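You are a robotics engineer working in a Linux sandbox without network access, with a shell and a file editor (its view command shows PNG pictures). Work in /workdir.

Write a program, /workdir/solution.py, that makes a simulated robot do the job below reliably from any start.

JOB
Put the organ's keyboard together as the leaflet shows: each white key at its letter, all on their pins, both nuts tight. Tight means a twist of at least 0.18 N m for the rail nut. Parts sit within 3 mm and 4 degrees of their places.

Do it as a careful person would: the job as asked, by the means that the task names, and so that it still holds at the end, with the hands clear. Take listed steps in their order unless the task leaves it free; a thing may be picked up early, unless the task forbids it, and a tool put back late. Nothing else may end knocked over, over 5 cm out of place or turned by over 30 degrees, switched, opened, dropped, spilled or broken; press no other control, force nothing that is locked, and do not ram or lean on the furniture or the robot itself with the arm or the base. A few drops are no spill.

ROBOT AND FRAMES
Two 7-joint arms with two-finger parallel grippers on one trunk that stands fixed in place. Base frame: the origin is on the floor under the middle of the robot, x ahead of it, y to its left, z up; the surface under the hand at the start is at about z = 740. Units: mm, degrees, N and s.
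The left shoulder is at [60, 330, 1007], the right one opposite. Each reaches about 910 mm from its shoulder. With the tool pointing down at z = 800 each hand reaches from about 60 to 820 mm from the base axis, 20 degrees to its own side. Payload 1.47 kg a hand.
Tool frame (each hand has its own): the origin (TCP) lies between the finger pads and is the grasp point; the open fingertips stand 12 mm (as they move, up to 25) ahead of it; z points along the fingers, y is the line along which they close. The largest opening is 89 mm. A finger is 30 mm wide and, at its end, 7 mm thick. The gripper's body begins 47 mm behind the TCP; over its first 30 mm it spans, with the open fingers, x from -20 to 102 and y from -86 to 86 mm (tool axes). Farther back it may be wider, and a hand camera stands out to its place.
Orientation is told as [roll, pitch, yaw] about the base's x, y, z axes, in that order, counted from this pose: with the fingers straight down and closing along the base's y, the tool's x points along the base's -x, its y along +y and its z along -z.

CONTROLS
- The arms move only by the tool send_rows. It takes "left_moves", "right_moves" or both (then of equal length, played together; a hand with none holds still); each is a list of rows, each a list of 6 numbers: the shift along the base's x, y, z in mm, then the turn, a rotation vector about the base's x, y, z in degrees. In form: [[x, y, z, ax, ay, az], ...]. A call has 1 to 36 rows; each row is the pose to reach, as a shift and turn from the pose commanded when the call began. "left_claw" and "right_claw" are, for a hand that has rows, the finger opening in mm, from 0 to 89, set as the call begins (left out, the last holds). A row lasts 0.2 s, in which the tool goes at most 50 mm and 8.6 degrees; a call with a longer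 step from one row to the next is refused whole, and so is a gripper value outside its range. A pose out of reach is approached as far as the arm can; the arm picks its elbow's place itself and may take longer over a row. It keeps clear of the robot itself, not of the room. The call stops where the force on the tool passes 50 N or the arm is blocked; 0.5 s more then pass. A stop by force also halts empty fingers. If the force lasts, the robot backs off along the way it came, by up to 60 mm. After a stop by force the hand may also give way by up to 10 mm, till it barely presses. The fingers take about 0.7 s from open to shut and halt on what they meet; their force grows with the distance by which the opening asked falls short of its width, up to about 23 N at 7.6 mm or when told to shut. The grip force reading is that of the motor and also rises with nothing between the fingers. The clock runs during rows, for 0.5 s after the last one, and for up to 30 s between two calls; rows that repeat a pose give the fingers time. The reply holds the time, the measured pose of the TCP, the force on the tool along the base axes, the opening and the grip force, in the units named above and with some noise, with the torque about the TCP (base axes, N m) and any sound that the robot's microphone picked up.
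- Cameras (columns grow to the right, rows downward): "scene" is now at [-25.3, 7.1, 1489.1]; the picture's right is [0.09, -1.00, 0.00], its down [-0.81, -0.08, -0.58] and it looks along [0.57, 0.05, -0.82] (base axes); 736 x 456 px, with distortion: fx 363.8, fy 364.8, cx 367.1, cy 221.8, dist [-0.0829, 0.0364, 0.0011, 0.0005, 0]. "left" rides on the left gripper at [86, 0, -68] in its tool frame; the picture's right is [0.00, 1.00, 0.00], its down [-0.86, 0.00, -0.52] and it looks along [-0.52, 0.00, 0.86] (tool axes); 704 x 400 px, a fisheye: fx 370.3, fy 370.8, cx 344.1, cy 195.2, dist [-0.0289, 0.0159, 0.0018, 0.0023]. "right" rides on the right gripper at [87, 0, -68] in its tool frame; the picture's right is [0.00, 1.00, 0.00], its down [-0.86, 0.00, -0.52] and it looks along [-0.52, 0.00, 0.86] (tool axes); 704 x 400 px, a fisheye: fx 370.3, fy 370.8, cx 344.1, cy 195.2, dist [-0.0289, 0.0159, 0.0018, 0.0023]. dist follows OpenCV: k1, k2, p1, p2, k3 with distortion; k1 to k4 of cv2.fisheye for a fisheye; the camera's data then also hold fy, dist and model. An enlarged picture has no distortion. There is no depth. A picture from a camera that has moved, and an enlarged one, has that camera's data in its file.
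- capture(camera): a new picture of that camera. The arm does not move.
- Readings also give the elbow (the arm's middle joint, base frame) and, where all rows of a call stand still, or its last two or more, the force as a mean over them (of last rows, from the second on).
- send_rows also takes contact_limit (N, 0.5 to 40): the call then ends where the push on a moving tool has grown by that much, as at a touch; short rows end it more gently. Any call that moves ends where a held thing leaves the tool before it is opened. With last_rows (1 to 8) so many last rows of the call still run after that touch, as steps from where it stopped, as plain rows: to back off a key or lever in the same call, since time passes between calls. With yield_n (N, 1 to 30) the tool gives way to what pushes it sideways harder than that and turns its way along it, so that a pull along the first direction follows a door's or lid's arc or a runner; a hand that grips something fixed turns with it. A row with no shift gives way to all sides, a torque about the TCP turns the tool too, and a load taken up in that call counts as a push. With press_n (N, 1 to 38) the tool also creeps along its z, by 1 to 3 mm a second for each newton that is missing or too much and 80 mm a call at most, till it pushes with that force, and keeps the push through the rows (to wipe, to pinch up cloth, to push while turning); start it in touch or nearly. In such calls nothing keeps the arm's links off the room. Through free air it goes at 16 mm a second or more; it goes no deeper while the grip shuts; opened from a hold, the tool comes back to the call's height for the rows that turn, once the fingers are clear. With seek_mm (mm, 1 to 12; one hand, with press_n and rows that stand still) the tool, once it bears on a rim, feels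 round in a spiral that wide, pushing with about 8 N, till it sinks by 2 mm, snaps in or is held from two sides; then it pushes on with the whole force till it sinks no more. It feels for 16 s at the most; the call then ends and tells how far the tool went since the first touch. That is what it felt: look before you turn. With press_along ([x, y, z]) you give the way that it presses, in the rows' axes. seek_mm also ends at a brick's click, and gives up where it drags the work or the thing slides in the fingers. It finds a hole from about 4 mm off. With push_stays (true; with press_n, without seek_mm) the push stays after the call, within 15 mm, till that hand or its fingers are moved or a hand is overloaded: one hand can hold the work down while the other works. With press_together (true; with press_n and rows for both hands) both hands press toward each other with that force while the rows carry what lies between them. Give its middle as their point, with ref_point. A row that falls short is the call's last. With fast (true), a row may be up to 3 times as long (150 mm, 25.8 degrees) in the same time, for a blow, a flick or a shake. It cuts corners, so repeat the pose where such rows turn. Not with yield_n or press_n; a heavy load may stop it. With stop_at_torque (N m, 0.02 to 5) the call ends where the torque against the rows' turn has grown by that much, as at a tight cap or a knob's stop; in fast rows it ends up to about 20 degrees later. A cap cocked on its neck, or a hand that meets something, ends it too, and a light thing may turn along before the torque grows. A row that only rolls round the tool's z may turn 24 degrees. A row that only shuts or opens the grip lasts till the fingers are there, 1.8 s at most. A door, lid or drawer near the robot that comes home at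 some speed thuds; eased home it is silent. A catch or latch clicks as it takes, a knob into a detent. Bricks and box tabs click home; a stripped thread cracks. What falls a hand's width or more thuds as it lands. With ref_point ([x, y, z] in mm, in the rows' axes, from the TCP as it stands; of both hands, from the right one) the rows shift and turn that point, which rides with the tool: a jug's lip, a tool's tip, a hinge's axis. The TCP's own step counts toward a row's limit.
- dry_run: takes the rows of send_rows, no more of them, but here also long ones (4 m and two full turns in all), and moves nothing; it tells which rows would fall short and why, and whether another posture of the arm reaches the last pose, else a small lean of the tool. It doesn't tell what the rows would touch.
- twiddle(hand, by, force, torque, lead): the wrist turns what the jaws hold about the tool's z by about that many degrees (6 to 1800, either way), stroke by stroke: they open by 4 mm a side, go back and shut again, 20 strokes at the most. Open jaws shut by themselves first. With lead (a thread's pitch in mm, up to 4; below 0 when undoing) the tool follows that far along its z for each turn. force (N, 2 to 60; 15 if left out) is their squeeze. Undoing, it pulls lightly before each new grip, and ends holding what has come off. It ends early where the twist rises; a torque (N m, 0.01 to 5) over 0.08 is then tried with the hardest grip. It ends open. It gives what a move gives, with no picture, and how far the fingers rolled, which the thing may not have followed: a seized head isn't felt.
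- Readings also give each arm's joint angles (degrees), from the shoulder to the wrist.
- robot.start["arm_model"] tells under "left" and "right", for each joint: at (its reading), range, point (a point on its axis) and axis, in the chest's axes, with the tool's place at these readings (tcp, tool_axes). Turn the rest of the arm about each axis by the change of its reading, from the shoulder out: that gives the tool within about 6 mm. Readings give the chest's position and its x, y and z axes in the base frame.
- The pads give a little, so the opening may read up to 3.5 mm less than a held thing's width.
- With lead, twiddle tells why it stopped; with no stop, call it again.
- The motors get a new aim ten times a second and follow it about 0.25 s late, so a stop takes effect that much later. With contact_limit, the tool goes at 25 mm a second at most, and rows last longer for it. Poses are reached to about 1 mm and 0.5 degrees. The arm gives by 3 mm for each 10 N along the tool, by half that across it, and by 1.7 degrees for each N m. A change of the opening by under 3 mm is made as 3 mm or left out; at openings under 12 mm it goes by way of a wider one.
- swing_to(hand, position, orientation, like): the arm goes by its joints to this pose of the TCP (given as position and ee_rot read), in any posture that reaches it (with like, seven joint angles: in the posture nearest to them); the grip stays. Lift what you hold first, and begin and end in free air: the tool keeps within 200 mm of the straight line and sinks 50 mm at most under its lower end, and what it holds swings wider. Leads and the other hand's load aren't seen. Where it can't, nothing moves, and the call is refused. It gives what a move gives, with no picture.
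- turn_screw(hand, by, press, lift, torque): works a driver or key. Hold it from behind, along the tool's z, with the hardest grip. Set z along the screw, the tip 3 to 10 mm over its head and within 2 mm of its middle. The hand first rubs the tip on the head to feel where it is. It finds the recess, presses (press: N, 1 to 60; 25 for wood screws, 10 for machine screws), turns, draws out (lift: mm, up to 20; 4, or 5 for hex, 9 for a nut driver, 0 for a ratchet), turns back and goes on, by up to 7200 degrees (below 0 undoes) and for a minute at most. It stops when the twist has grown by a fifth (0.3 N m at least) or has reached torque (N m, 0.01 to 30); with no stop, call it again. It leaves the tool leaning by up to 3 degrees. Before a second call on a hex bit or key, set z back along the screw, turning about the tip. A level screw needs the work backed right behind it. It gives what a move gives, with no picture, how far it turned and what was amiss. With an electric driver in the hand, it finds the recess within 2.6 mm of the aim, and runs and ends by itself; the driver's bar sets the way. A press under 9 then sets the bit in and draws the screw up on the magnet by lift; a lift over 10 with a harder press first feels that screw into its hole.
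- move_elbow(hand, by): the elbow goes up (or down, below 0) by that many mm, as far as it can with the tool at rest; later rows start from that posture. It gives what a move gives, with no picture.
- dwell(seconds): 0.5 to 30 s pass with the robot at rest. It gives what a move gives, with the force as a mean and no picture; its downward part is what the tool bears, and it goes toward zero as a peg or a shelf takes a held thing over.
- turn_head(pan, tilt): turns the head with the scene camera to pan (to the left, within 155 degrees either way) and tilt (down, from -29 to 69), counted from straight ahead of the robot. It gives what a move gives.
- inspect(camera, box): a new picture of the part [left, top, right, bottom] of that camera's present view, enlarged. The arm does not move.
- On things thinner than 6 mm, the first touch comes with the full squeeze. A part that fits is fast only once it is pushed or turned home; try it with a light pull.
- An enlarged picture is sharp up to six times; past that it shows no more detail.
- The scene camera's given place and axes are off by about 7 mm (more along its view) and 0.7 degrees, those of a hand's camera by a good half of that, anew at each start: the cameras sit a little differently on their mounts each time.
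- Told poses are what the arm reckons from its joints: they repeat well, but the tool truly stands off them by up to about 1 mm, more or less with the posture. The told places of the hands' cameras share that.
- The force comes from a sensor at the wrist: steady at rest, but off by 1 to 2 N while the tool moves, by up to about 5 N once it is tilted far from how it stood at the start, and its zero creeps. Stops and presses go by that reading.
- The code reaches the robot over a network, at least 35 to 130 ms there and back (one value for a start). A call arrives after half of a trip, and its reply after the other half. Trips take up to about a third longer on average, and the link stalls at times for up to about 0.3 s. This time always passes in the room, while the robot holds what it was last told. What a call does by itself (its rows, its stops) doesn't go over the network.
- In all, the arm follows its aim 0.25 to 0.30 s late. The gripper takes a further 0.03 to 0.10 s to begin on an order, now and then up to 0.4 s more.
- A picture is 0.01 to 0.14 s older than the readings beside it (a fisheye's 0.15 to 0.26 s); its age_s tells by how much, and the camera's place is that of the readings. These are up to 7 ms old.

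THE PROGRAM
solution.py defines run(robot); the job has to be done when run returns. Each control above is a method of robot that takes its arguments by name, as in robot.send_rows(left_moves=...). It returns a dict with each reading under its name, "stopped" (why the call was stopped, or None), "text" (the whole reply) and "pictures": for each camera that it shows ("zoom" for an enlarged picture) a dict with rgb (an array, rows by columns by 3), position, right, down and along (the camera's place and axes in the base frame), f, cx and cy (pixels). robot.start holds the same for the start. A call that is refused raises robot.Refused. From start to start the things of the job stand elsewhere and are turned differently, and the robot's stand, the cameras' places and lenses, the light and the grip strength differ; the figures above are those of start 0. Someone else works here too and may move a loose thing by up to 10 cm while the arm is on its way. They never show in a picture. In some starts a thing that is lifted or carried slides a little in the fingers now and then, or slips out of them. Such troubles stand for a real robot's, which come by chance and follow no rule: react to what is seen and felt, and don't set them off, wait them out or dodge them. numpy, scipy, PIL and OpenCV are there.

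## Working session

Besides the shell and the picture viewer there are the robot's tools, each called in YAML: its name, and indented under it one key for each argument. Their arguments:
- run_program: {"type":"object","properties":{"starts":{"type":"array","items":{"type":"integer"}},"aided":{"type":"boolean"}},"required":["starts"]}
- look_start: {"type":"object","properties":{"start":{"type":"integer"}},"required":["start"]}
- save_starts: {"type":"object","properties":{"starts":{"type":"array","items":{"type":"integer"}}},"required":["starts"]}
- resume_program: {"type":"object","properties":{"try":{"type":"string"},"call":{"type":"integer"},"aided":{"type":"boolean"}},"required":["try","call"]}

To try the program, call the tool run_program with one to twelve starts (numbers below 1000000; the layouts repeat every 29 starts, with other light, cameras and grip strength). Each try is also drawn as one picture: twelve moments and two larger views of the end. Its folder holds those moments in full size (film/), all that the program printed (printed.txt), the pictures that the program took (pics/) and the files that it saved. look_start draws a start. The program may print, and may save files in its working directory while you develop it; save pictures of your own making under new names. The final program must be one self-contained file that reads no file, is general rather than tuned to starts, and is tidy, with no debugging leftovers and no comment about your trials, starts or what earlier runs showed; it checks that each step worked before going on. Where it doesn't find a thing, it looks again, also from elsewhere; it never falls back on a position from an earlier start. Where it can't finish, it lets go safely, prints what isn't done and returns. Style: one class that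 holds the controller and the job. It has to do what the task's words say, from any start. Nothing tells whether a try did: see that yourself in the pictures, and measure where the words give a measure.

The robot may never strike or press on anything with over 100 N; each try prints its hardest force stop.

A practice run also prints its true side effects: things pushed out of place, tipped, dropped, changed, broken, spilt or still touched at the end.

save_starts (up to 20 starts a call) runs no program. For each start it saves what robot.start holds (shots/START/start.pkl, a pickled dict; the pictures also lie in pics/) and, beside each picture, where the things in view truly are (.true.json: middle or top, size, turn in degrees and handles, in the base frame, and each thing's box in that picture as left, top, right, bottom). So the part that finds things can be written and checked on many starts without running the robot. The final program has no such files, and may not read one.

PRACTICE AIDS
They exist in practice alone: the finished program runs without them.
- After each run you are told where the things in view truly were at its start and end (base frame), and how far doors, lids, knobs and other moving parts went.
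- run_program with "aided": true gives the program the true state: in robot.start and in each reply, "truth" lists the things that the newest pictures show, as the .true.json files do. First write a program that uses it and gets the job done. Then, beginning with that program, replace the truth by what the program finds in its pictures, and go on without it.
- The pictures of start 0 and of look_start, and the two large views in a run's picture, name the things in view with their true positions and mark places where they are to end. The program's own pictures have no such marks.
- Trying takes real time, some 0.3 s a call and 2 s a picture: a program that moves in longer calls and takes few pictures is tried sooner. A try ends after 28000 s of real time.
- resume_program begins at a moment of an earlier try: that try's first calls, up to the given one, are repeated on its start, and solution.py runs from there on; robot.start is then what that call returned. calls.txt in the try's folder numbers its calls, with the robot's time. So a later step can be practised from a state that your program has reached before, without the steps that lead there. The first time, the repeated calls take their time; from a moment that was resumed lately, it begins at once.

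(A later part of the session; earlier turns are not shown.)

```bash
cd /workdir; cat src/b_*.py src/c_*.py
```

```text
# ---------------------------------------------------------------- models

def ring(outline, z):
    return np.c_[np.array(outline, float), np.full(len(outline), z)]


def rectangle(x0, x1, y0, y1):
    return [(x0, y0), (x1, y0), (x1, y1), (x0, y1)]


def polygon(x, y, radius, sides=12):
    angles = (np.arange(sides) + 0.5) * 2 * np.pi / sides
    return np.c_[x + radius * np.cos(angles), y + radius * np.sin(angles)]


def loop(points):
    return list(zip(points, np.roll(points, -1, axis=0)))


def prism(outline, z0, z1):
    low, high = ring(outline, z0), ring(outline, z1)
    return loop(low) + loop(high) + list(zip(low, high))


def block(x0, x1, y0, y1, z0, z1):
    return np.r_[ring(rectangle(x0, x1, y0, y1), z0), ring(rectangle(x0, x1, y0, y1), z1)]


def skin(low, high, spacing):
    """Points all over a box, each with the outward direction of its face."""
    rows = []
    for axis, side in itertools.product(range(3), (-1, 1)):
        ranges = [span(a, b, spacing) for a, b in zip(low, high)]
        ranges[axis] = [(low if side < 0 else high)[axis]]
        rows += [(*point, *side * np.eye(3)[axis]) for point in itertools.product(*ranges)]
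    return np.array(rows)


def upward(points):
    return np.c_[points, np.tile((0, 0, 1), (len(points), 1))]


def make_shape(edges, solids, spacing=4.0):
    """Edge points to fit, convex solids that hide things, and boxes and skin points that collide."""
    points, directions = [np.zeros((0, 3))], [np.zeros((0, 3))]
    for start, end in edges:
        length = np.linalg.norm(end - start)
        if length > 1:
            count = max(1, round(1.6 * np.sqrt(length)))
            points.append(np.linspace(start, end, count + 2)[1:-1])
            directions.append(np.tile((end - start) / length, (count, 1)))
    low = np.array([solid.min(0) for solid in solids])
    high = np.array([solid.max(0) for solid in solids])
    return Record(points=np.concatenate(points), directions=np.concatenate(directions),
                  solids=solids, planes=[ConvexHull(solid).equations for solid in solids],
                  centres=(low + high) / 2, halves=(high - low) / 2, corners=np.concatenate(solids),
                  middle=(low.min(0) + high.max(0)) / 2, size=high.max(0) - low.min(0),
                  skin=np.concatenate([skin(a, b, spacing) for a, b in zip(low, high)]))


def top_side(shape, pose):
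    """Points on those faces of a thing that look up."""
    return carry(pose, shape.skin[shape.skin[:, 3:] @ pose[2, :3] > 0.3, :3])


def distances(points, shape, pose):
    """How far points are from the boxes round a thing's solids."""
    outside = np.maximum(abs(carry(inverse(pose), points)[:, None] - shape.centres) - shape.halves, 0)
    return np.sqrt(np.square(outside).sum(2).min(1))


def white_key(head_middle, tail):
    """Origin under the rear hole, x from head to tail; tail is half the tail's width."""
    right, left = head_middle - 11.25, head_middle + 11.25
    outline = np.array([(-161, right), (-111.7, right), (-111.7, -tail), (10, -tail),
                        (10, tail), (-111.7, tail), (-111.7, left), (-161, left)])
    wood = ring([(-26.5, -tail), (10, -tail), (10, tail), (-26.5, tail)], 17.7)
    edges = (loop(ring(np.minimum(outline, (-26.5, 99)), 18.4)) + loop(ring(outline, 0))
             + list(zip(ring(outline, 0), ring(outline, 17.7))) + list(zip(wood, wood[1:]))
             + loop(ring(rectangle(-2.4, 2.4, -2, 2), 17.7)))
    return make_shape(edges, [block(-161, -111.7, right, left, 0, 18.4),
                              block(-161, -26.5, -tail, tail, 0, 18.4),
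                              block(-30, 10, -tail, tail, 0, 17.7)])


def black_key():
    foot, top = ring(rectangle(-110.2, -27.8, -5.3, 5.3), 17.8), ring(rectangle(-106, -28, -4.95, 4.95), 28.9)
    edges = (prism(rectangle(-110, 9.8, -5.87, 5.87), 0, 17.8) + loop(top) + list(zip(foot, top))
             + loop(ring(rectangle(-2.5, 2.5, -2.2, 2.2), 17.8)))
    return make_shape(edges, [block(-110, 9.8, -5.87, 5.87, 0, 17.8), np.r_[foot, top]])


def rail():
    edges = prism(rectangle(-126, 126, -8.8, 8.8), 0, 11.7)
    for x in (-112.3, 112.3):
        edges += loop(ring(polygon(x, 0, 4.1), 11.7))
    return make_shape(edges, [block(-126, 126, -8.8, 8.8, 0, 11.7)])


def strip():
    return make_shape(prism(rectangle(-110, 110, -5, 5), 0, 22), [block(-110, 110, -5, 5, 0, 22)])


def nut():
    knob, collar, hole = (polygon(0, 0, radius) for radius in (12.7, 7.5, 3.1))
    edges = [edge for outline, z in ((knob, 5), (knob, 16), (hole, 16), (collar, 0), (hole, 0))
             for edge in loop(ring(outline, z))]
    return make_shape(edges, [np.r_[ring(knob, 5), ring(knob, 16)], np.r_[ring(collar, 0), ring(collar, 5)]])


def bed():
    """Origin at table level under the middle of the rear pins, x away from the player."""
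    edges = prism(rectangle(-183.6, 29.4, -127.6, 127.6), 0, 12)
    solids = [block(-183.6, 29.4, -127.6, 127.6, 0, 12), block(-91, -68, -149, 149, 0, 7)]
    for x0, x1 in ((-156, -76), (-14.5, 14)):
        edges += loop(ring(rectangle(x0, x1, -96, 96), FELT))
        solids.append(block(x0, x1, -96, 96, 12, FELT))
    front_post = [(-181.8, 98.5), (-174.6, 98.5), (-174.6, 110.7), (-163.3, 110.7),
                  (-163.3, 98.5), (-156.2, 98.5), (-156.2, 125.8), (-181.8, 125.8)]
    for side in (1, -1):
        edges += prism(np.multiply(front_post, (1, side)), 12, 34.4)
        edges += prism(np.multiply(rectangle(-31.7, 15.7, 98.7, 125.7), (1, side)), 12, POST_TOP)
        solids += [solid * (1, side, 1) for solid in (
            block(-181.8, -174.6, 98.5, 125.8, 12, 34.4), block(-163.3, -156.2, 98.5, 125.8, 12, 34.4),
            block(-181.8, -156.2, 110.7, 125.8, 12, 34.4), block(-31.7, 15.7, 98.7, 125.7, 12, POST_TOP),
            block(STUD_X - 3, STUD_X + 3, STUD_Y - 3, STUD_Y + 3, POST_TOP, STUD_TOP))]
    shape = make_shape(edges, solids, spacing=6)
    pins = [ring([(x, y) for y in around(87, 4)], z) for x, z in ((0, PIN_TOP), (-90, 32), (-128, 32))]
    studs = [(STUD_X, y, z) for y in (-STUD_Y, STUD_Y) for z in span(POST_TOP, STUD_TOP, 5)]
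    shape.skin = np.r_[shape.skin, upward(np.concatenate([*pins, studs]))]
    return shape


def leaflet():
    """Origin in the middle of its foot; it leans back along x."""
    face = np.array([(0, -210, 0), (0, 210, 0), (148, 210, 258), (148, -210, 258)], float)
    shape = make_shape(loop(face), [np.r_[face, face + (3, 0, 0)]], spacing=500)
    shape.skin = upward([(148 * u, y, 258 * u) for u in span(0, 1, 0.035) for y in around(210, 10)])
    return shape


def tips_ahead(opening):
    """How far the fingertips stand ahead of the TCP."""
    return np.sqrt(60 ** 2 - (opening / 2 - 7.5) ** 2) - 34.9


@functools.lru_cache(maxsize=None)
def gripper(opening):
    tip, pad = tips_ahead(opening), opening / 2
    finger = [block(-15, 15, pad, pad + 7.5, tip - 9, tip), block(-15, 15, pad, pad + 13, tip - 25, tip - 9),
              block(-15, 15, pad, pad + 26, tip - 45, tip - 25), block(-20, 20, pad, pad + 45, -77, -20)]
    body = [block(-30, 30, -60, 60, -200, -47), block(65, 108, -22, 22, -105, -47),
            block(-65, -30, -22, 22, -122, -78), block(-50, 50, -50, 50, -300, -120)]
    shape = make_shape([], finger + [solid * (1, -1, 1) for solid in finger] + body, spacing=12)
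    shape.planes = shape.planes[:9]
    return shape


TABLE = 740.0
FELT, PIN_TOP, POST_TOP, RAIL_TOP, THREAD_TOP, STUD_TOP = 21.5, 46.5, 41.6, 53.3, 60.0, 73.5
STUD_X, STUD_Y = -15.9, 111.9
BED, LEAFLET = bed(), leaflet()

# White keys by letter: y of the rear pin and half the tail's width. The shape tells the letter.
WHITE_KEYS = {'C': (86.78, 6.73), 'D': (58.75, 6.73), 'E': (30.72, 6.73), 'F': (16.85, 6.15),
              'G': (-10.04, 6.15), 'A': (-36.95, 6.15), 'B': (-63.85, 6.15), 'wide C': (-82.25, 11.25)}
BLACK_PINS = (72.76, 44.74, 3.4, -23.5, -50.4)

# Each kind of part: its shape, and where along it the fingers may take it, the steadiest place first.
KINDS = {name: Record(shape=white_key(82.25 - 23.5 * place - pin, tail),
                      holds=(-80, -68, -92, -55, -42, -25, -8, -140))
         for place, (name, (pin, tail)) in enumerate(WHITE_KEYS.items())}
KINDS.update(
    black=Record(shape=black_key(), holds=(-60, -72, -46, -88, -98, -8, 2)),
    strip=Record(shape=strip(), holds=(0, 25, -25, 50, -50, 75, -75, 95, -95)),
    rail=Record(shape=rail(), holds=(0, 25, -25, 50, -50, 75, -75, 105, -105)),
    nut=Record(shape=nut(), holds=(0,)))


# ---------------------------------------------------------------- the arms

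SHOULDERS = {'left': np.array([60, 330, 1007.0]), 'right': np.array([60, -330, 1007.0])}
DOWN = np.diag([-1.0, 1.0, -1.0, 1.0])
HAND_CAMERA = from_axes((86, 0, -68), (0, 1, 0), (-0.8565, 0, -0.516), (-0.516, 0, 0.8565))
MOST_STRETCH, MOST_TWIST = 646, 166


def arm_plane(hand, position, pointing):
    """The outward direction across the tool, and how far the arm is stretched."""
    wrist = position - 247 * pointing - SHOULDERS[hand]
    along = wrist @ pointing
    across = wrist - along * pointing
    return unit(across), np.hypot(along, np.linalg.norm(across) - 76)


def twist_of(hand, tool):
    """The last joint's share of a tool pose: 0 with the camera outward."""
    outward, _ = arm_plane(hand, tool[:3, 3], tool[:3, 2])
    return np.degrees(np.arctan2(np.cross(outward, tool[:3, 0]) @ tool[:3, 2], outward @ tool[:3, 0]))


def stretch_of(hand, tool):
    return arm_plane(hand, tool[:3, 3], tool[:3, 2])[1]


def reaches(hand, tool, spare=6):
    return stretch_of(hand, tool) < MOST_STRETCH - spare and abs(twist_of(hand, tool)) < MOST_TWIST - spare


def tool_pose(hand, position, pointing, twist):
    outward, _ = arm_plane(hand, position, pointing)
    x_axis = Rotation.from_rotvec(pointing * twist, degrees=True).apply(outward)
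    return from_axes(position, x_axis, np.cross(pointing, x_axis), pointing)


def glide(hand, start, end, stride=40.0, first_twist=None):
    """Poses along a straight way, turning the wrist through the middle of its range."""
    twists = twist_of(hand, start) if first_twist is None else first_twist, twist_of(hand, end)
    count = max(1, int(np.ceil(apart(start, end)[0] / stride)))
    while True:
        poses = [start]
        for u in np.arange(1, count) / count:
            blend = start * (1 - u) + end * u
            poses.append(tool_pose(hand, blend[:3, 3], unit(blend[:3, 2]), np.interp(u, (0, 1), twists)))
        poses.append(end)
        widest = max(apart(a, b)[1] for a, b in zip(poses, poses[1:]))
        if widest < 8:
            return poses[1:]
        count = max(count + 1, int(count * widest / 8))


# ---------------------------------------------------------------- fitting models to pictures

def make_view(picture, hands=()):
    """An undistorted picture, its camera, and the grippers that may be in it as (shape, pose)."""
    return Record(rgb=np.asarray(picture['rgb'], np.float32), f=picture['f'], hands=hands,
                  centre=np.array([picture['cx'], picture['cy']]),
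                  pose=from_axes(picture['position'], picture['right'], picture['down'], picture['along']))


def stitch(views, f):
    """One picture from several that were taken from one place; later ones lie on top."""
    whole = views[0]
    size = np.ceil(np.array(whole.rgb.shape[1::-1]) * f / whole.f).astype(int)
    result = Record(rgb=np.zeros((size[1], size[0], 3), np.float32), f=f, hands=whole.hands,
                    centre=whole.centre * f / whole.f, pose=whole.pose)
    for view in views:
        warp = np.c_[np.eye(2) * f / view.f, result.centre - view.centre * f / view.f]
        inside = np.pad(np.ones(np.subtract(view.rgb.shape[:2], 6), np.uint8), 3)
        covered = cv2.warpAffine(inside, warp, size, flags=cv2.INTER_NEAREST) > 0
        result.rgb[covered] = cv2.warpAffine(view.rgb, warp, size, flags=cv2.INTER_CUBIC)[covered]
    result.rgb.clip(0, 255, out=result.rgb)
    return result


def to_pixels(view, in_camera):
    return view.f * in_camera[..., :2] / np.maximum(in_camera[..., 2:], 1) + view.centre


def project(view, points):
    return to_pixels(view, carry(inverse(view.pose), points))


def on_level(view, pixels, z):
    rays = np.c_[(np.asarray(pixels, float) - view.centre) / view.f, np.ones(len(pixels))] @ view.pose[:3, :3].T
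    return view.pose[:3, 3] + rays * (z - view.pose[2, 3]) / np.minimum(rays[:, 2:], -1e-3)


def sample(image, pixels):
    pixels = pixels.astype(np.float32)
    return cv2.remap(image, pixels[..., 0], pixels[..., 1], cv2.INTER_LINEAR, borderMode=cv2.BORDER_REPLICATE)


def in_picture(view, pixels, border=0):
    return ((pixels >= border) & (pixels < np.subtract(view.rgb.shape[1::-1], border + 1))).all(-1)


def hidden(view, points, things):
    """Which points lie behind the solids of the things, given as (shape, pose)."""
    covered = np.zeros(len(points), bool)
    for shape, pose in things:
        back = inverse(pose)
        local, eye = carry(back, points), carry(back, view.pose[:3, 3])
        for planes in shape.planes:
            depth = local @ planes[:, :3].T + planes[:, 3] + 0.15
            slope = (eye - local) @ planes[:, :3].T
            cut = -depth / np.where(abs(slope) < 1e-9, 1e-9, slope)
            enter, leave = np.where(slope < 0, cut, 0).max(1), np.where(slope >= 0, cut, 1).min(1)
            covered |= np.maximum(enter, 0) < np.minimum(leave, 1)
    return covered


def visible_edges(view, shape, pose, blockers):
    points = carry(pose, shape.points)
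    seen = in_picture(view, project(view, points), 4) & (carry(inverse(view.pose), points)[:, 2] > 20)
    seen[seen] = ~hidden(view, points[seen], [(shape, pose), *view.hands, *blockers])
    return shape.points[seen], shape.directions[seen]


def edge_normals(view, to_camera, points, directions):
    pixels = to_pixels(view, carry(to_camera, points))
    tangents = unit(to_pixels(view, carry(to_camera, points + 0.1 * directions)) - pixels + 1e-12)
    return pixels, tangents, tangents[:, ::-1] * (1, -1)


def edge_maps(rgb, blur):
    """How edge-like each pixel is, for eight directions of the edge's normal."""
    smooth = cv2.GaussianBlur(rgb, (0, 0), 1)
    light = smooth.mean(2) + 25
    dx, dy = (cv2.Sobel(smooth, -1, *order, scale=1 / 8) for order in ((1, 0), (0, 1)))
    xx, xy, yy = (dx * dx).sum(2), (dx * dy).sum(2), (dy * dy).sum(2)
    strength = np.sqrt(xx + yy) / light
    strength = strength ** 2 / (strength ** 2 + 0.07 ** 2)
    angle = np.arctan2(2 * xy, xx - yy) / 2
    return np.array([cv2.GaussianBlur(strength * np.cos(angle - k * np.pi / 8) ** 12, (0, 0), blur)
                     for k in range(8)], np.float32)


def search(views, shape, pose, blockers, offsets):
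    """The pose whose edges match best among all combinations of six lists of offsets."""
    shifts = np.array(list(itertools.product(*offsets[:3])), float)
    turns = np.array(list(itertools.product(*offsets[3:])), float)
    stride = max([np.diff(values[:2])[0] for values in offsets[:3] if len(values) > 1] + [1])
    scores = np.zeros((len(turns), len(shifts)))
    for view in views:
        points, directions = visible_edges(view, shape, pose, blockers)
        if len(points) < 8:
            continue
        every = slice(None, None, max(1, len(points) // 130))
        points, directions = points[every], directions[every]
        to_camera = inverse(view.pose) @ pose
        normals = edge_normals(view, to_camera, points, directions)[2]
        bins = np.rint(np.arctan2(normals[:, 1], normals[:, 0]) * 8 / np.pi).astype(int) % 8
        moved = (shifts @ to_camera[:3, :3].T).astype(np.float32)[:, None]
        turned = [carry(nudged(to_camera, np.r_[0, 0, 0, turn], shape.middle), points) for turn in turns]
        pixels = np.array([to_pixels(view, moved + each) for each in turned], np.float32)
        pixels = np.rint(pixels).clip(0, np.subtract(view.rgb.shape[1::-1], 1)).astype(np.int32)
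        (left, top), (right, bottom) = pixels.min((0, 1, 2)), pixels.max((0, 1, 2))
        scale = view.f / np.linalg.norm(carry(to_camera, points.mean(0)))
        maps = edge_maps(view.rgb[top:bottom + 1, left:right + 1], max(1.0, 0.5 * stride * scale))
        scores += maps[bins, pixels[..., 1] - top, pixels[..., 0] - left].mean(2)
    if not scores.any():
        return pose
    turn, shift = np.unravel_index(scores.argmax(), scores.shape)
    return nudged(pose, np.r_[shifts[shift], turns[turn]], shape.middle)


def nearest_edges(view, pixels, tangents, normals, reach):
    """Sub-pixel distance along each normal to a picture edge, and that edge's weight."""
    steps = np.arange(-reach - 2, reach + 2.1, 0.5)
    across = pixels[:, None] + steps[:, None] * normals[:, None]
    profile = np.mean([sample(view.rgb, across + k * tangents[:, None]) for k in range(-2, 3)], axis=0)
    slope = 2 * np.linalg.norm(ndimage.gaussian_filter1d(profile, 1.4, axis=1, order=1), axis=2)
    contrast = slope / (ndimage.gaussian_filter1d(profile.mean(2), 3, axis=1) + 30)
    peaks = (slope >= np.roll(slope, 1, 1)) & (slope > np.roll(slope, -1, 1)) & (abs(steps) <= reach)
    merit = np.where(peaks & (contrast > 0.025), np.sqrt(contrast) * np.exp(-(steps / reach) ** 2), 0)
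    row, best = np.arange(len(pixels)), merit.argmax(1).clip(1, len(steps) - 2)
    before, peak, after = (slope[row, best + k] for k in (-1, 0, 1))
    distance = steps[best] + 0.25 * ((before - after) / np.minimum(before - 2 * peak + after, -1e-6)).clip(-1, 1)
    return distance, np.minimum(contrast[row, best] / 0.1, 1) * (merit.max(1) > 0)


def edge_errors(view, shape, pose, points, directions, reach):
    """For model edge points: the distance to the picture's edge, its weight, and how the pose changes it."""
    to_camera = inverse(view.pose) @ pose
    pixels, tangents, normals = edge_normals(view, to_camera, points, directions)
    local = carry(to_camera, points)
    pull = np.c_[normals, -(normals * local[:, :2]).sum(1) / local[:, 2]] * view.f / local[:, 2:]
    pull = pull @ to_camera[:3, :3]
    jacobian = np.c_[pull, np.radians(np.cross(points - shape.middle, pull))]
    return *nearest_edges(view, pixels, tangents, normals, reach), jacobian


def fit(views, shape, pose, blockers, leeway, reaches=(6, 4, 3, 2, 2), expected=None):
    """Refines a pose on the pictures' edges. Leeway is its likely error from the expected pose.

    Returns the pose, the share of the visible model edges that the pictures bear out,
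    and how many edge points were visible.
    """
    expected = pose if expected is None else expected
    stiffness = np.diag(1 / np.square(leeway))
    for index, reach in enumerate((*reaches, 2)):
        if index in (0, len(reaches) - 1):
            edges = [(view, *visible_edges(view, shape, pose, blockers)) for view in views]
        errors = [edge_errors(view, shape, pose, points, directions, reach)
                  for view, points, directions in edges if len(points) >= 8]
        if not errors:
            return Record(pose=pose, support=0.0, seen=0)
        distance, weight, jacobian = (np.concatenate(column) for column in zip(*errors))
        if index == len(reaches):
            return Record(pose=pose, support=np.mean(weight * np.exp(-(distance / 0.9) ** 2)), seen=len(weight))
        weight = weight / (1 + (distance / (0.25 * reach)) ** 2) / 1.5
        drift = inverse(pose) @ expected
        drift = np.r_[carry(drift, shape.middle) - shape.middle, turn_of(drift)]
        change = np.linalg.solve(stiffness + jacobian.T @ (jacobian * weight[:, None]),
                                 stiffness @ drift + jacobian.T @ (weight * distance))
        pose = nudged(pose, change, shape.middle)
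```

```bash
cd /workdir; cat src/d_*.py src/e_*.py
```

```text
# ---------------------------------------------------------------- finding things on the table

CELL = 3.0
GRID = np.stack(np.meshgrid(np.arange(150, 1250, CELL), np.arange(-900, 1000, CELL), indexing='ij'), -1)
PART_LEVEL = TABLE + 16
ON_TABLE = (8, 8, 1.5, 0.4, 0.4, 5)
STILL = (0,)


def top_view(view, z):
    points = np.dstack([GRID, np.full(GRID.shape[:2], z)])
    pixels = project(view, points)
    return sample(cv2.GaussianBlur(view.rgb, (0, 0), 1), pixels), in_picture(view, pixels)


def cells(points):
    """Column and row of points in a top view."""
    return np.rint((np.asarray(points)[..., :2] - GRID[0, 0]) / CELL)[..., ::-1].astype(np.int32)


def blobs(mask, opening):
    """The connected pieces of a mask that are at least opening cells wide, largest first."""
    mask = cv2.morphologyEx(mask.astype(np.uint8), cv2.MORPH_OPEN, np.ones((opening, opening), np.uint8))
    count, labels, stats, _ = cv2.connectedComponentsWithStats(mask)
    return (labels == label for label in sorted(range(1, count), key=lambda label: -stats[label, 4]))


def shadow_of(view, things, z, margin):
    """The cells of a top view at height z that the things cover in the picture."""
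    mask = np.zeros(GRID.shape[:2], np.uint8)
    for shape, pose in things:
        for solid in shape.solids:
            corners = on_level(view, project(view, carry(pose, solid)), z).clip(-5000, 5000)
            cv2.fillConvexPoly(mask, cv2.convexHull(cells(corners)), 1)
    return cv2.dilate(mask, np.ones((2 * margin + 1,) * 2, np.uint8)) > 0


def tones(rgb, seen):
    """Lightness and warmth as logarithms against the blue table top nearby, and where that top is."""
    logs = np.log(rgb + 8)
    light, warmth = logs.mean(2), logs[..., 0] - logs[..., 2]
    bare = seen & (warmth < min(-0.05, 0.4 * np.percentile(warmth[seen], 10)))
    if bare.sum() < 100:
        raise Trouble('the table top is not in view')
    bare &= abs(light - np.median(light[bare])) < 0.9
    weight = cv2.blur(bare.astype(np.float32), (51, 51)) + 1e-3
    light, warmth = (tone - (cv2.blur(tone * bare, (51, 51)) + 1e-3 * np.median(tone[bare])) / weight
                     for tone in (light, warmth))
    return light, warmth, bare


def find_table(view):
    """The table top's lowest and highest x and y."""
    top = GRID[next(blobs(tones(*top_view(view, TABLE))[2], 5))]
    return np.percentile(top, 0.3, axis=0), np.percentile(top, 99.7, axis=0)


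def find_bed(view):
    rgb, seen = top_view(view, TABLE + FELT)
    red = seen & (rgb[..., 0] > 2.2 * rgb[..., 1]) & (rgb[..., 0] > 50)
    red = cv2.morphologyEx(red.astype(np.uint8), cv2.MORPH_CLOSE, np.ones((5, 5), np.uint8))
    for felt in itertools.islice(blobs(red, 7), 6):
        (x, y), sides, angle = cv2.minAreaRect(GRID[felt].astype(np.float32))
        if abs(max(sides) - 190) < 30 and abs(min(sides) - 78) < 25:
            pose = flat(x, y, TABLE, (angle + 45) % 90 - 45) @ flat(116)
            pose = search([view], BED, pose, [], (around(9, 1.5), around(9, 1.5), around(12, 4), STILL, STILL, around(3, 1)))
            found = fit([view], BED, pose, [], (10, 10, 10, 1, 1, 2))
            if found.support > 0.3:
                return found.pose
    raise Trouble('the organ is not in view')


def find_leaflet(view, bed_pose):
    rgb, seen = top_view(view, TABLE)
    light, warmth, _ = tones(rgb, seen)
    behind = (GRID[..., 0] > bed_pose[0, 3] - 80) & (abs(GRID[..., 1] - bed_pose[1, 3]) < 480)
    paper = (seen & behind & (light > 0.5) & (warmth < 0.9)).astype(np.uint8)
    paper = ndimage.binary_fill_holes(cv2.morphologyEx(paper, cv2.MORPH_CLOSE, np.ones((3, 3), np.uint8)))
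    blank = Record(**{**vars(view), 'rgb': cv2.morphologyEx(view.rgb, cv2.MORPH_CLOSE, np.ones((9, 9), np.uint8))})
    for sheet in itertools.islice(blobs(paper, 9), 2):
        points = GRID[sheet]
        left, right = (points[np.argmax(points @ (-1, side))] for side in (0.7, -0.7))
        pose = flat(*(left + right) / 2, TABLE, np.degrees(np.arctan2(right[0] - left[0], left[1] - right[1])))
        if abs(np.linalg.norm(left - right) - LEAFLET.size[1]) < 70:
            offsets = around(24, 3), around(24, 3), STILL, STILL, STILL, around(6, 1)
            pose = search([blank], LEAFLET, pose, [(BED, bed_pose)], offsets)
            return fit([blank], LEAFLET, pose, [(BED, bed_pose)], (10, 10, 3, 0.5, 2, 3)).pose
    raise Trouble('the leaflet is not in view')


def best_bar(evidence, length, width):
    """Where and how turned a bar covers most evidence: share, x, y, yaw."""
    best, half = (0, 0, 0, 0), int(length / 2 / CELL) + 2
    evidence = cv2.GaussianBlur(evidence.astype(np.float32), (0, 0), 1)
    for yaw in range(0, 180, 5) if length > 2 * width else STILL:
        along, across = np.tensordot(flat(yaw=-yaw)[:2, :2], np.mgrid[-half:half + 1, -half:half + 1] * CELL, 1)
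        kernel = ((abs(along) <= length / 2) & (abs(across) <= width / 2)).astype(np.float32)
        _, share, _, (column, row) = cv2.minMaxLoc(cv2.filter2D(evidence, -1, kernel / kernel.sum()))
        best = max(best, (share, *GRID[row, column], yaw))
    return best


def match(view, names, middle, blockers, reach, leeway=ON_TABLE):
    """Fits each of the named kinds round a pose of their middle; best first."""
    along, across, swing = reach
    offsets = around(along, 1.5), around(across, 1.5), STILL, STILL, STILL, around(swing, 1.5)
    fits = []
    for name in names:
        shape = KINDS[name].shape
        pose = search([view], shape, middle @ frame(-shape.middle * (1, 1, 0)), blockers, offsets)
        found = fit([view], shape, pose, blockers, leeway)
        found.name = name
        fits.append(found)
    return sorted(fits, key=lambda found: -found.support)


def middle_of(name, pose):
    return pose @ frame(KINDS[name].shape.middle * (1, 1, 0))


def solids_of(parts):
    return [(KINDS[part.name].shape, part.pose) for part in parts]


def find_alike(view, names, count, evidence, blockers):
    """Up to count parts of kinds that look alike, tried where the evidence for them is strongest."""
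    length = min(KINDS[name].shape.size[0] for name in names)
    width = 20 if length < 50 else 11
    evidence, found = evidence.copy(), []
    for _ in range(2 * count + 3):
        share, x, y, yaw = best_bar(evidence, length, width)
        if share < (0.3 if len(found) < count else 0.8):
            break
        guesses = [flat(x, y, TABLE, yaw + turn) for turn in ((0, 180) if 100 < length < 200 else STILL)]
        reach = (30, 18, 4.5) if length > 200 else (15, 13.5, 6)
        best = max((match(view, names, guess, blockers + solids_of(found), reach)[0] for guess in guesses),
                   key=lambda each: each.support)
        covered = shadow_of(view, solids_of([best]), PART_LEVEL, 0)
        if best.support > 0.42 and covered.any() and evidence[covered].mean() > 0.25:
            found.append(best)
            evidence[shadow_of(view, solids_of([best]), PART_LEVEL, 2)] = 0
        else:
            ends = cells(carry(guesses[0], [(-length / 2, 0, 0), (length / 2, 0, 0)])).tolist()
            cv2.line(evidence, *ends, 0, int(width / CELL) + 3)
    return sorted(found, key=lambda each: -each.support)[:count]


def ramp(tone, low, high):
    return np.clip((tone - low) / (high - low), 0, 1).astype(np.float32)


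def table_top(view, things, table):
    """The top view's tones, how unlike the bare table each cell looks, and the cells that no known thing covers."""
    rgb, seen = top_view(view, PART_LEVEL)
    light, warmth, _ = tones(rgb, seen)
    inside = ((GRID > table[0] + 15) & (GRID < table[1] - 15)).all(2)
    return Record(light=light, warmth=warmth,
                  foreign=np.maximum(ramp(abs(light), 0.1, 0.5), ramp(abs(warmth), 0.08, 0.35)),
                  free=seen & inside & ~shadow_of(view, [*view.hands, *things], PART_LEVEL, 2))


def find_parts(view, wanted, things, table):
    """The parts of the names wanted that stand upright on the table, and points on whatever else stands about."""
    top = table_top(view, things, table)
    free, foreign = top.free, top.foreign
    brown = ramp(top.warmth, 0.35, 0.65) * ramp(top.light, 0.4, 0.1)
    looks = ((WHITE_KEYS, ramp(top.light, 0.25, 0.55)), (('rail', 'strip'), brown),
             (('black',), foreign * (1 - 0.6 * brown) * ramp(top.light, 0.3, 0.1)), (('nut',), foreign))
    parts, bulky = [], np.zeros_like(free)
    for names, evidence in looks:
        if 'nut' in names:
            bulky = functools.reduce(np.logical_or, blobs(free & (foreign > 0.7), 16), bulky)
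            free &= ~ndimage.binary_dilation(bulky, iterations=6)
        alike = [name for name in wanted if name in names]
        if alike:
            parts += find_alike(view, sorted(set(alike)), len(alike), evidence * free, things + solids_of(parts))
            free &= ~shadow_of(view, solids_of(parts), PART_LEVEL, 2)
    return parts, ring(GRID[::2, ::2][bulky[::2, ::2]], TABLE + 75)


def odd_patches(view, things, table):
    """Points on each patch of the table that is neither bare nor a known thing, the largest first."""
    top = table_top(view, things, table)
    return [ring(GRID[patch], PART_LEVEL) for patch in itertools.islice(blobs(top.free & (top.foreign > 0.6), 3), 12)]


# ---------------------------------------------------------------- finding parts that lie anyhow

SCAN_REACH = 190


def relief(views, centre):
    """Points in space round a centre where the edges of several pictures fall together."""
    size = 2 * SCAN_REACH
    corners = np.float32(rectangle(0, size, 0, size))
    origin = centre[:2] - SCAN_REACH
    levels = span(TABLE - 3, TABLE + 100, 1.5)
    logs = [np.log(cv2.GaussianBlur(view.rgb, (0, 0), 0.8) + 20) for view in views]
    scores = []
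    for z in levels:
        details = []
        for view, log in zip(views, logs):
            warp = cv2.getPerspectiveTransform(np.float32(project(view, ring(corners + origin, z))), corners)
            level = cv2.warpPerspective(log, warp, (size, size), borderMode=cv2.BORDER_REPLICATE)
            detail = level - cv2.GaussianBlur(level, (0, 0), 1.6)
            details.append(detail / np.sqrt(cv2.blur(np.square(detail).sum(2), (5, 5)) + 0.015 ** 2)[..., None])
        scores.append(cv2.blur(np.square(np.mean(details, axis=0)).sum(2), (5, 5))[::2, ::2])
    scores = np.array(scores)
    peaks = (scores > 0.62) & (scores == ndimage.maximum_filter1d(scores, 15, axis=0))
    level, row, column = np.nonzero(peaks)
    return np.c_[origin + 2 * np.c_[column, row], levels[level]]


def standing_out(points, known):
    """The points that are higher than the table and than all known points round them."""
    nearby = KDTree(known[:, :2]).query_ball_point(points[:, :2], 9)
    return points[points[:, 2] > [known[each, 2].max(initial=TABLE) + 4 for each in nearby]]


def rows_in(points):
    """The unbroken rows among points, the fullest first: a pose along each, and its length."""
    points = points[KDTree(points).query_ball_point(points, 8, return_length=True) > 7]
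    random = np.random.default_rng(0)
    while len(points) >= 20:
        best = []
        for first, second in random.choice(points, (500, 2)):
            ahead = (points - first) @ unit(second - first + 1e-6)
            near = np.flatnonzero(np.square(points - first).sum(1) - ahead ** 2 < 17 ** 2)
            near = near[np.argsort(ahead[near])]
            best = max(best, *np.split(near, np.flatnonzero(np.diff(ahead[near]) > 30) + 1), key=len)
        if len(best) < 20:
            return
        row, points = points[best], np.delete(points, best, axis=0)
        along = np.linalg.svd(row - row.mean(0), full_matrices=False)[2][0]
        low, high = np.percentile((row - row.mean(0)) @ along, (1, 99))
        along = along if high - low > 45 else np.array([1.0, 0, 0])
        across = unit(np.cross((0, 0, 1), along))
        yield from_axes(row.mean(0) + along * (low + high) / 2, along, across, np.cross(along, across)), high - low


def letter_shows(view, name, pose, blockers):
    """Whether a white key has its yellow letter on the side taken for its top; None if that side is not seen."""
    shape = KINDS[name].shape
    head = shape.centres[0][1]
    letter, plain = (carry(pose, ring(list(itertools.product(x + around(reach, 2), head + around(6, 2))), 18.5))
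                     for x, reach in ((-142, 6), (-120, 3)))
    both = np.r_[letter, plain]
    if (unit(view.pose[:3, 3] - letter[0]) @ pose[:3, 2] < 0.3 or not in_picture(view, project(view, both)).all()
            or hidden(view, both, [*view.hands, *blockers]).mean() > 0.1):
        return None
    colours = (np.log(sample(view.rgb, project(view, points)[None])[0] + 8) for points in (letter, plain))
    letter, plain = (np.percentile(colour[:, 1] - colour[:, 2], 70) for colour in colours)
    return letter - plain > 0.15


def fit_anyhow(views, name, row, length, blockers):
    """Fits a part that lies along a row of this length with any side up."""
    shape = KINDS[name].shape
    if name == 'nut':
        turns = [flat(yaw=yaw) @ frame(turn=(0, tilt, 0))
                 for tilt in (0, 40, 90, 140, 180) for yaw in (range(0, 360, 30) if 0 < tilt < 180 else (0, 15))]
        steps = [(around(9, 1.5),) * 3 + (STILL,) * 3]
    else:
        even = name in ('strip', 'rail')
        turns = [flat(yaw=yaw) @ frame(turn=(roll, 0, 0))
                 for yaw in (STILL if even else (0, 180)) for roll in range(0, 180 if even else 360, 30)]
        steps = [(STILL, around(10.5, 1.5), around(10.5, 1.5), STILL, around(4.5, 1.5), around(4.5, 1.5)),
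                 (around(abs(shape.size[0] - length) / 2 + 12, 1), around(2, 1), around(2, 1), STILL, STILL, STILL)]
    fits = []
    for turn in turns:
        pose = raised(row, -5) @ turn @ frame(-shape.middle)
        for offsets in steps:
            pose = search(views[:3], shape, pose, blockers, offsets)
        fits.append(fit(views, shape, pose, blockers, (4, 4, 4, 8, 8, 8), (4, 3, 3, 2, 2)))
    fits = sorted(fits, key=lambda each: -each.support)[:6]
    for found in fits:
        found.name = name
        found.support = np.mean([fit([view], shape, found.pose, blockers, (0.5, 0.5, 0.5, 0.1, 0.1, 0.1), (2, 2)).support
                                 for view in views])
        found.support -= 0.04 * max(0, TABLE - 2.5 - carry(found.pose, shape.corners)[:, 2].min())
        found.support += 0.02 * found.pose[2, 2] + 0.02 * abs(found.pose[2, 1:3]).max() - 0.02
        if name in WHITE_KEYS:
            shows = [letter_shows(view, name, found.pose, blockers) for view in views]
            found.support += 0.1 if True in shows else -0.3 if False in shows else 0
    return max(fits, key=lambda each: each.support)


def find_stray(views, names, rows, blockers):
    """The part among the names that best fits one of the rows, or None."""
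    best = None
    for (row, length), name in itertools.product(rows, sorted(set(names))):
        if 0.35 * KINDS[name].shape.size[0] < length < KINDS[name].shape.size[0] + 32:
            found = fit_anyhow(views, name, row, length, blockers)
            if found.support > (best.support if best else 0.5):
                best = found
            if found.support > 0.75 and len(set(names)) == 1:
                break
    return best


# ---------------------------------------------------------------- grips and seats

LOOK_OPENING = 50
LOOK_HEIGHT = 70
NUT_OPENING = 34


def make_grip(kind, hold, pitch, yaw):
    """The tool's pose in a part's frame: fingers across it at hold, leaning by pitch along it."""
    lean = np.sin(np.radians(pitch))
    depth = min(8 + 10 * abs(lean), kind.top - 2.5)
    anchor = 14 * lean
    height = kind.top - depth + (15 - abs(anchor)) * abs(lean)
    return (flat(hold, 0, height, yaw) @ frame(turn=(0, pitch, 0)) @ DOWN
            @ frame((anchor, 0, -tips_ahead(kind.width))))


@functools.lru_cache(maxsize=None)
def grips_for(name):
    """All grips on a kind of part, the steadiest first."""
    kind = KINDS[name]
    yaws = range(0, 360, 30) if name == 'nut' else (0, 180)
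    grips = [Record(pose=make_grip(kind, hold, pitch, yaw), hold=hold, pitch=pitch,
                    cost=abs(pitch) + 0.2 * abs(hold - kind.holds[0]))
             for hold in kind.holds for yaw in yaws
             for pitch in (0, 8, -8, 16, -16, 25, -25, 35, -35, 45, -45)]
    return sorted(grips, key=lambda grip: grip.cost)


def seats_in_order():
    """The leaflet's steps: what goes where on the bed, and from how high above it is let down."""
    def seat(label, name, pose, entry, turns=1, bias=0.0):
        return Record(label=label, name=name, entry=entry, bias=bias,
                      poses=[pose @ flat(yaw=360 * k / turns) for k in range(turns)])

    seats = [seat(f'key {name}', name, flat(0, pin, FELT), PIN_TOP + 5 - FELT, bias=0 if name == 'C' else -0.4)
             for name, (pin, _) in WHITE_KEYS.items()]
    seats += [seat(f'black key {number}', 'black', flat(0, pin, FELT), PIN_TOP + 7 - FELT)
              for number, pin in enumerate(BLACK_PINS, 1)]
    seats += [seat('front strip', 'strip', flat(-168.95, 0, 12, 90), 33, 2),
              seat('hold-down rail', 'rail', flat(STUD_X, 0, POST_TOP, 90), STUD_TOP + 5 - POST_TOP, 2)]
    return seats + [seat(f'{side} nut', 'nut', flat(STUD_X, y, THREAD_TOP), STUD_TOP + 5 - THREAD_TOP, 12)
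                    for side, y in (('left', STUD_Y), ('right', -STUD_Y))]


def misplaced(name, pose, place):
    """How far a part's worst end is from where it would be at a place."""
    shape = KINDS[name].shape
    ends = [(0, 0, 0), (0, 0, 16)] if name == 'nut' else shape.middle + np.outer((0.5, -0.5), (shape.size[0], 0, 0))
    return carry(pose, ends) - carry(place, ends)


def gap(shape, pose, room):
    """The free distance between a shape and the table, the walls and the room's points with their margins."""
    corners = carry(pose, shape.corners)
    free = min(corners[:, 2].min() - TABLE, room.walls[1][0] - corners[:, 0].max(),
               corners[:, 1].min() - room.walls[0][1], room.walls[1][1] - corners[:, 1].max(), 30)
    near = room.points[((room.points[:, :3] > corners.min(0) - 40) & (room.points[:, :3] < corners.max(0) + 40)).all(1)]
    if len(near):
        outside = np.maximum(abs(carry(inverse(pose), near[:, :3])[:, None] - shape.centres) - shape.halves, 0)
        free = min(free, (np.sqrt(np.square(outside).sum(2).min(1)) - near[:, 3]).min())
    return free
```

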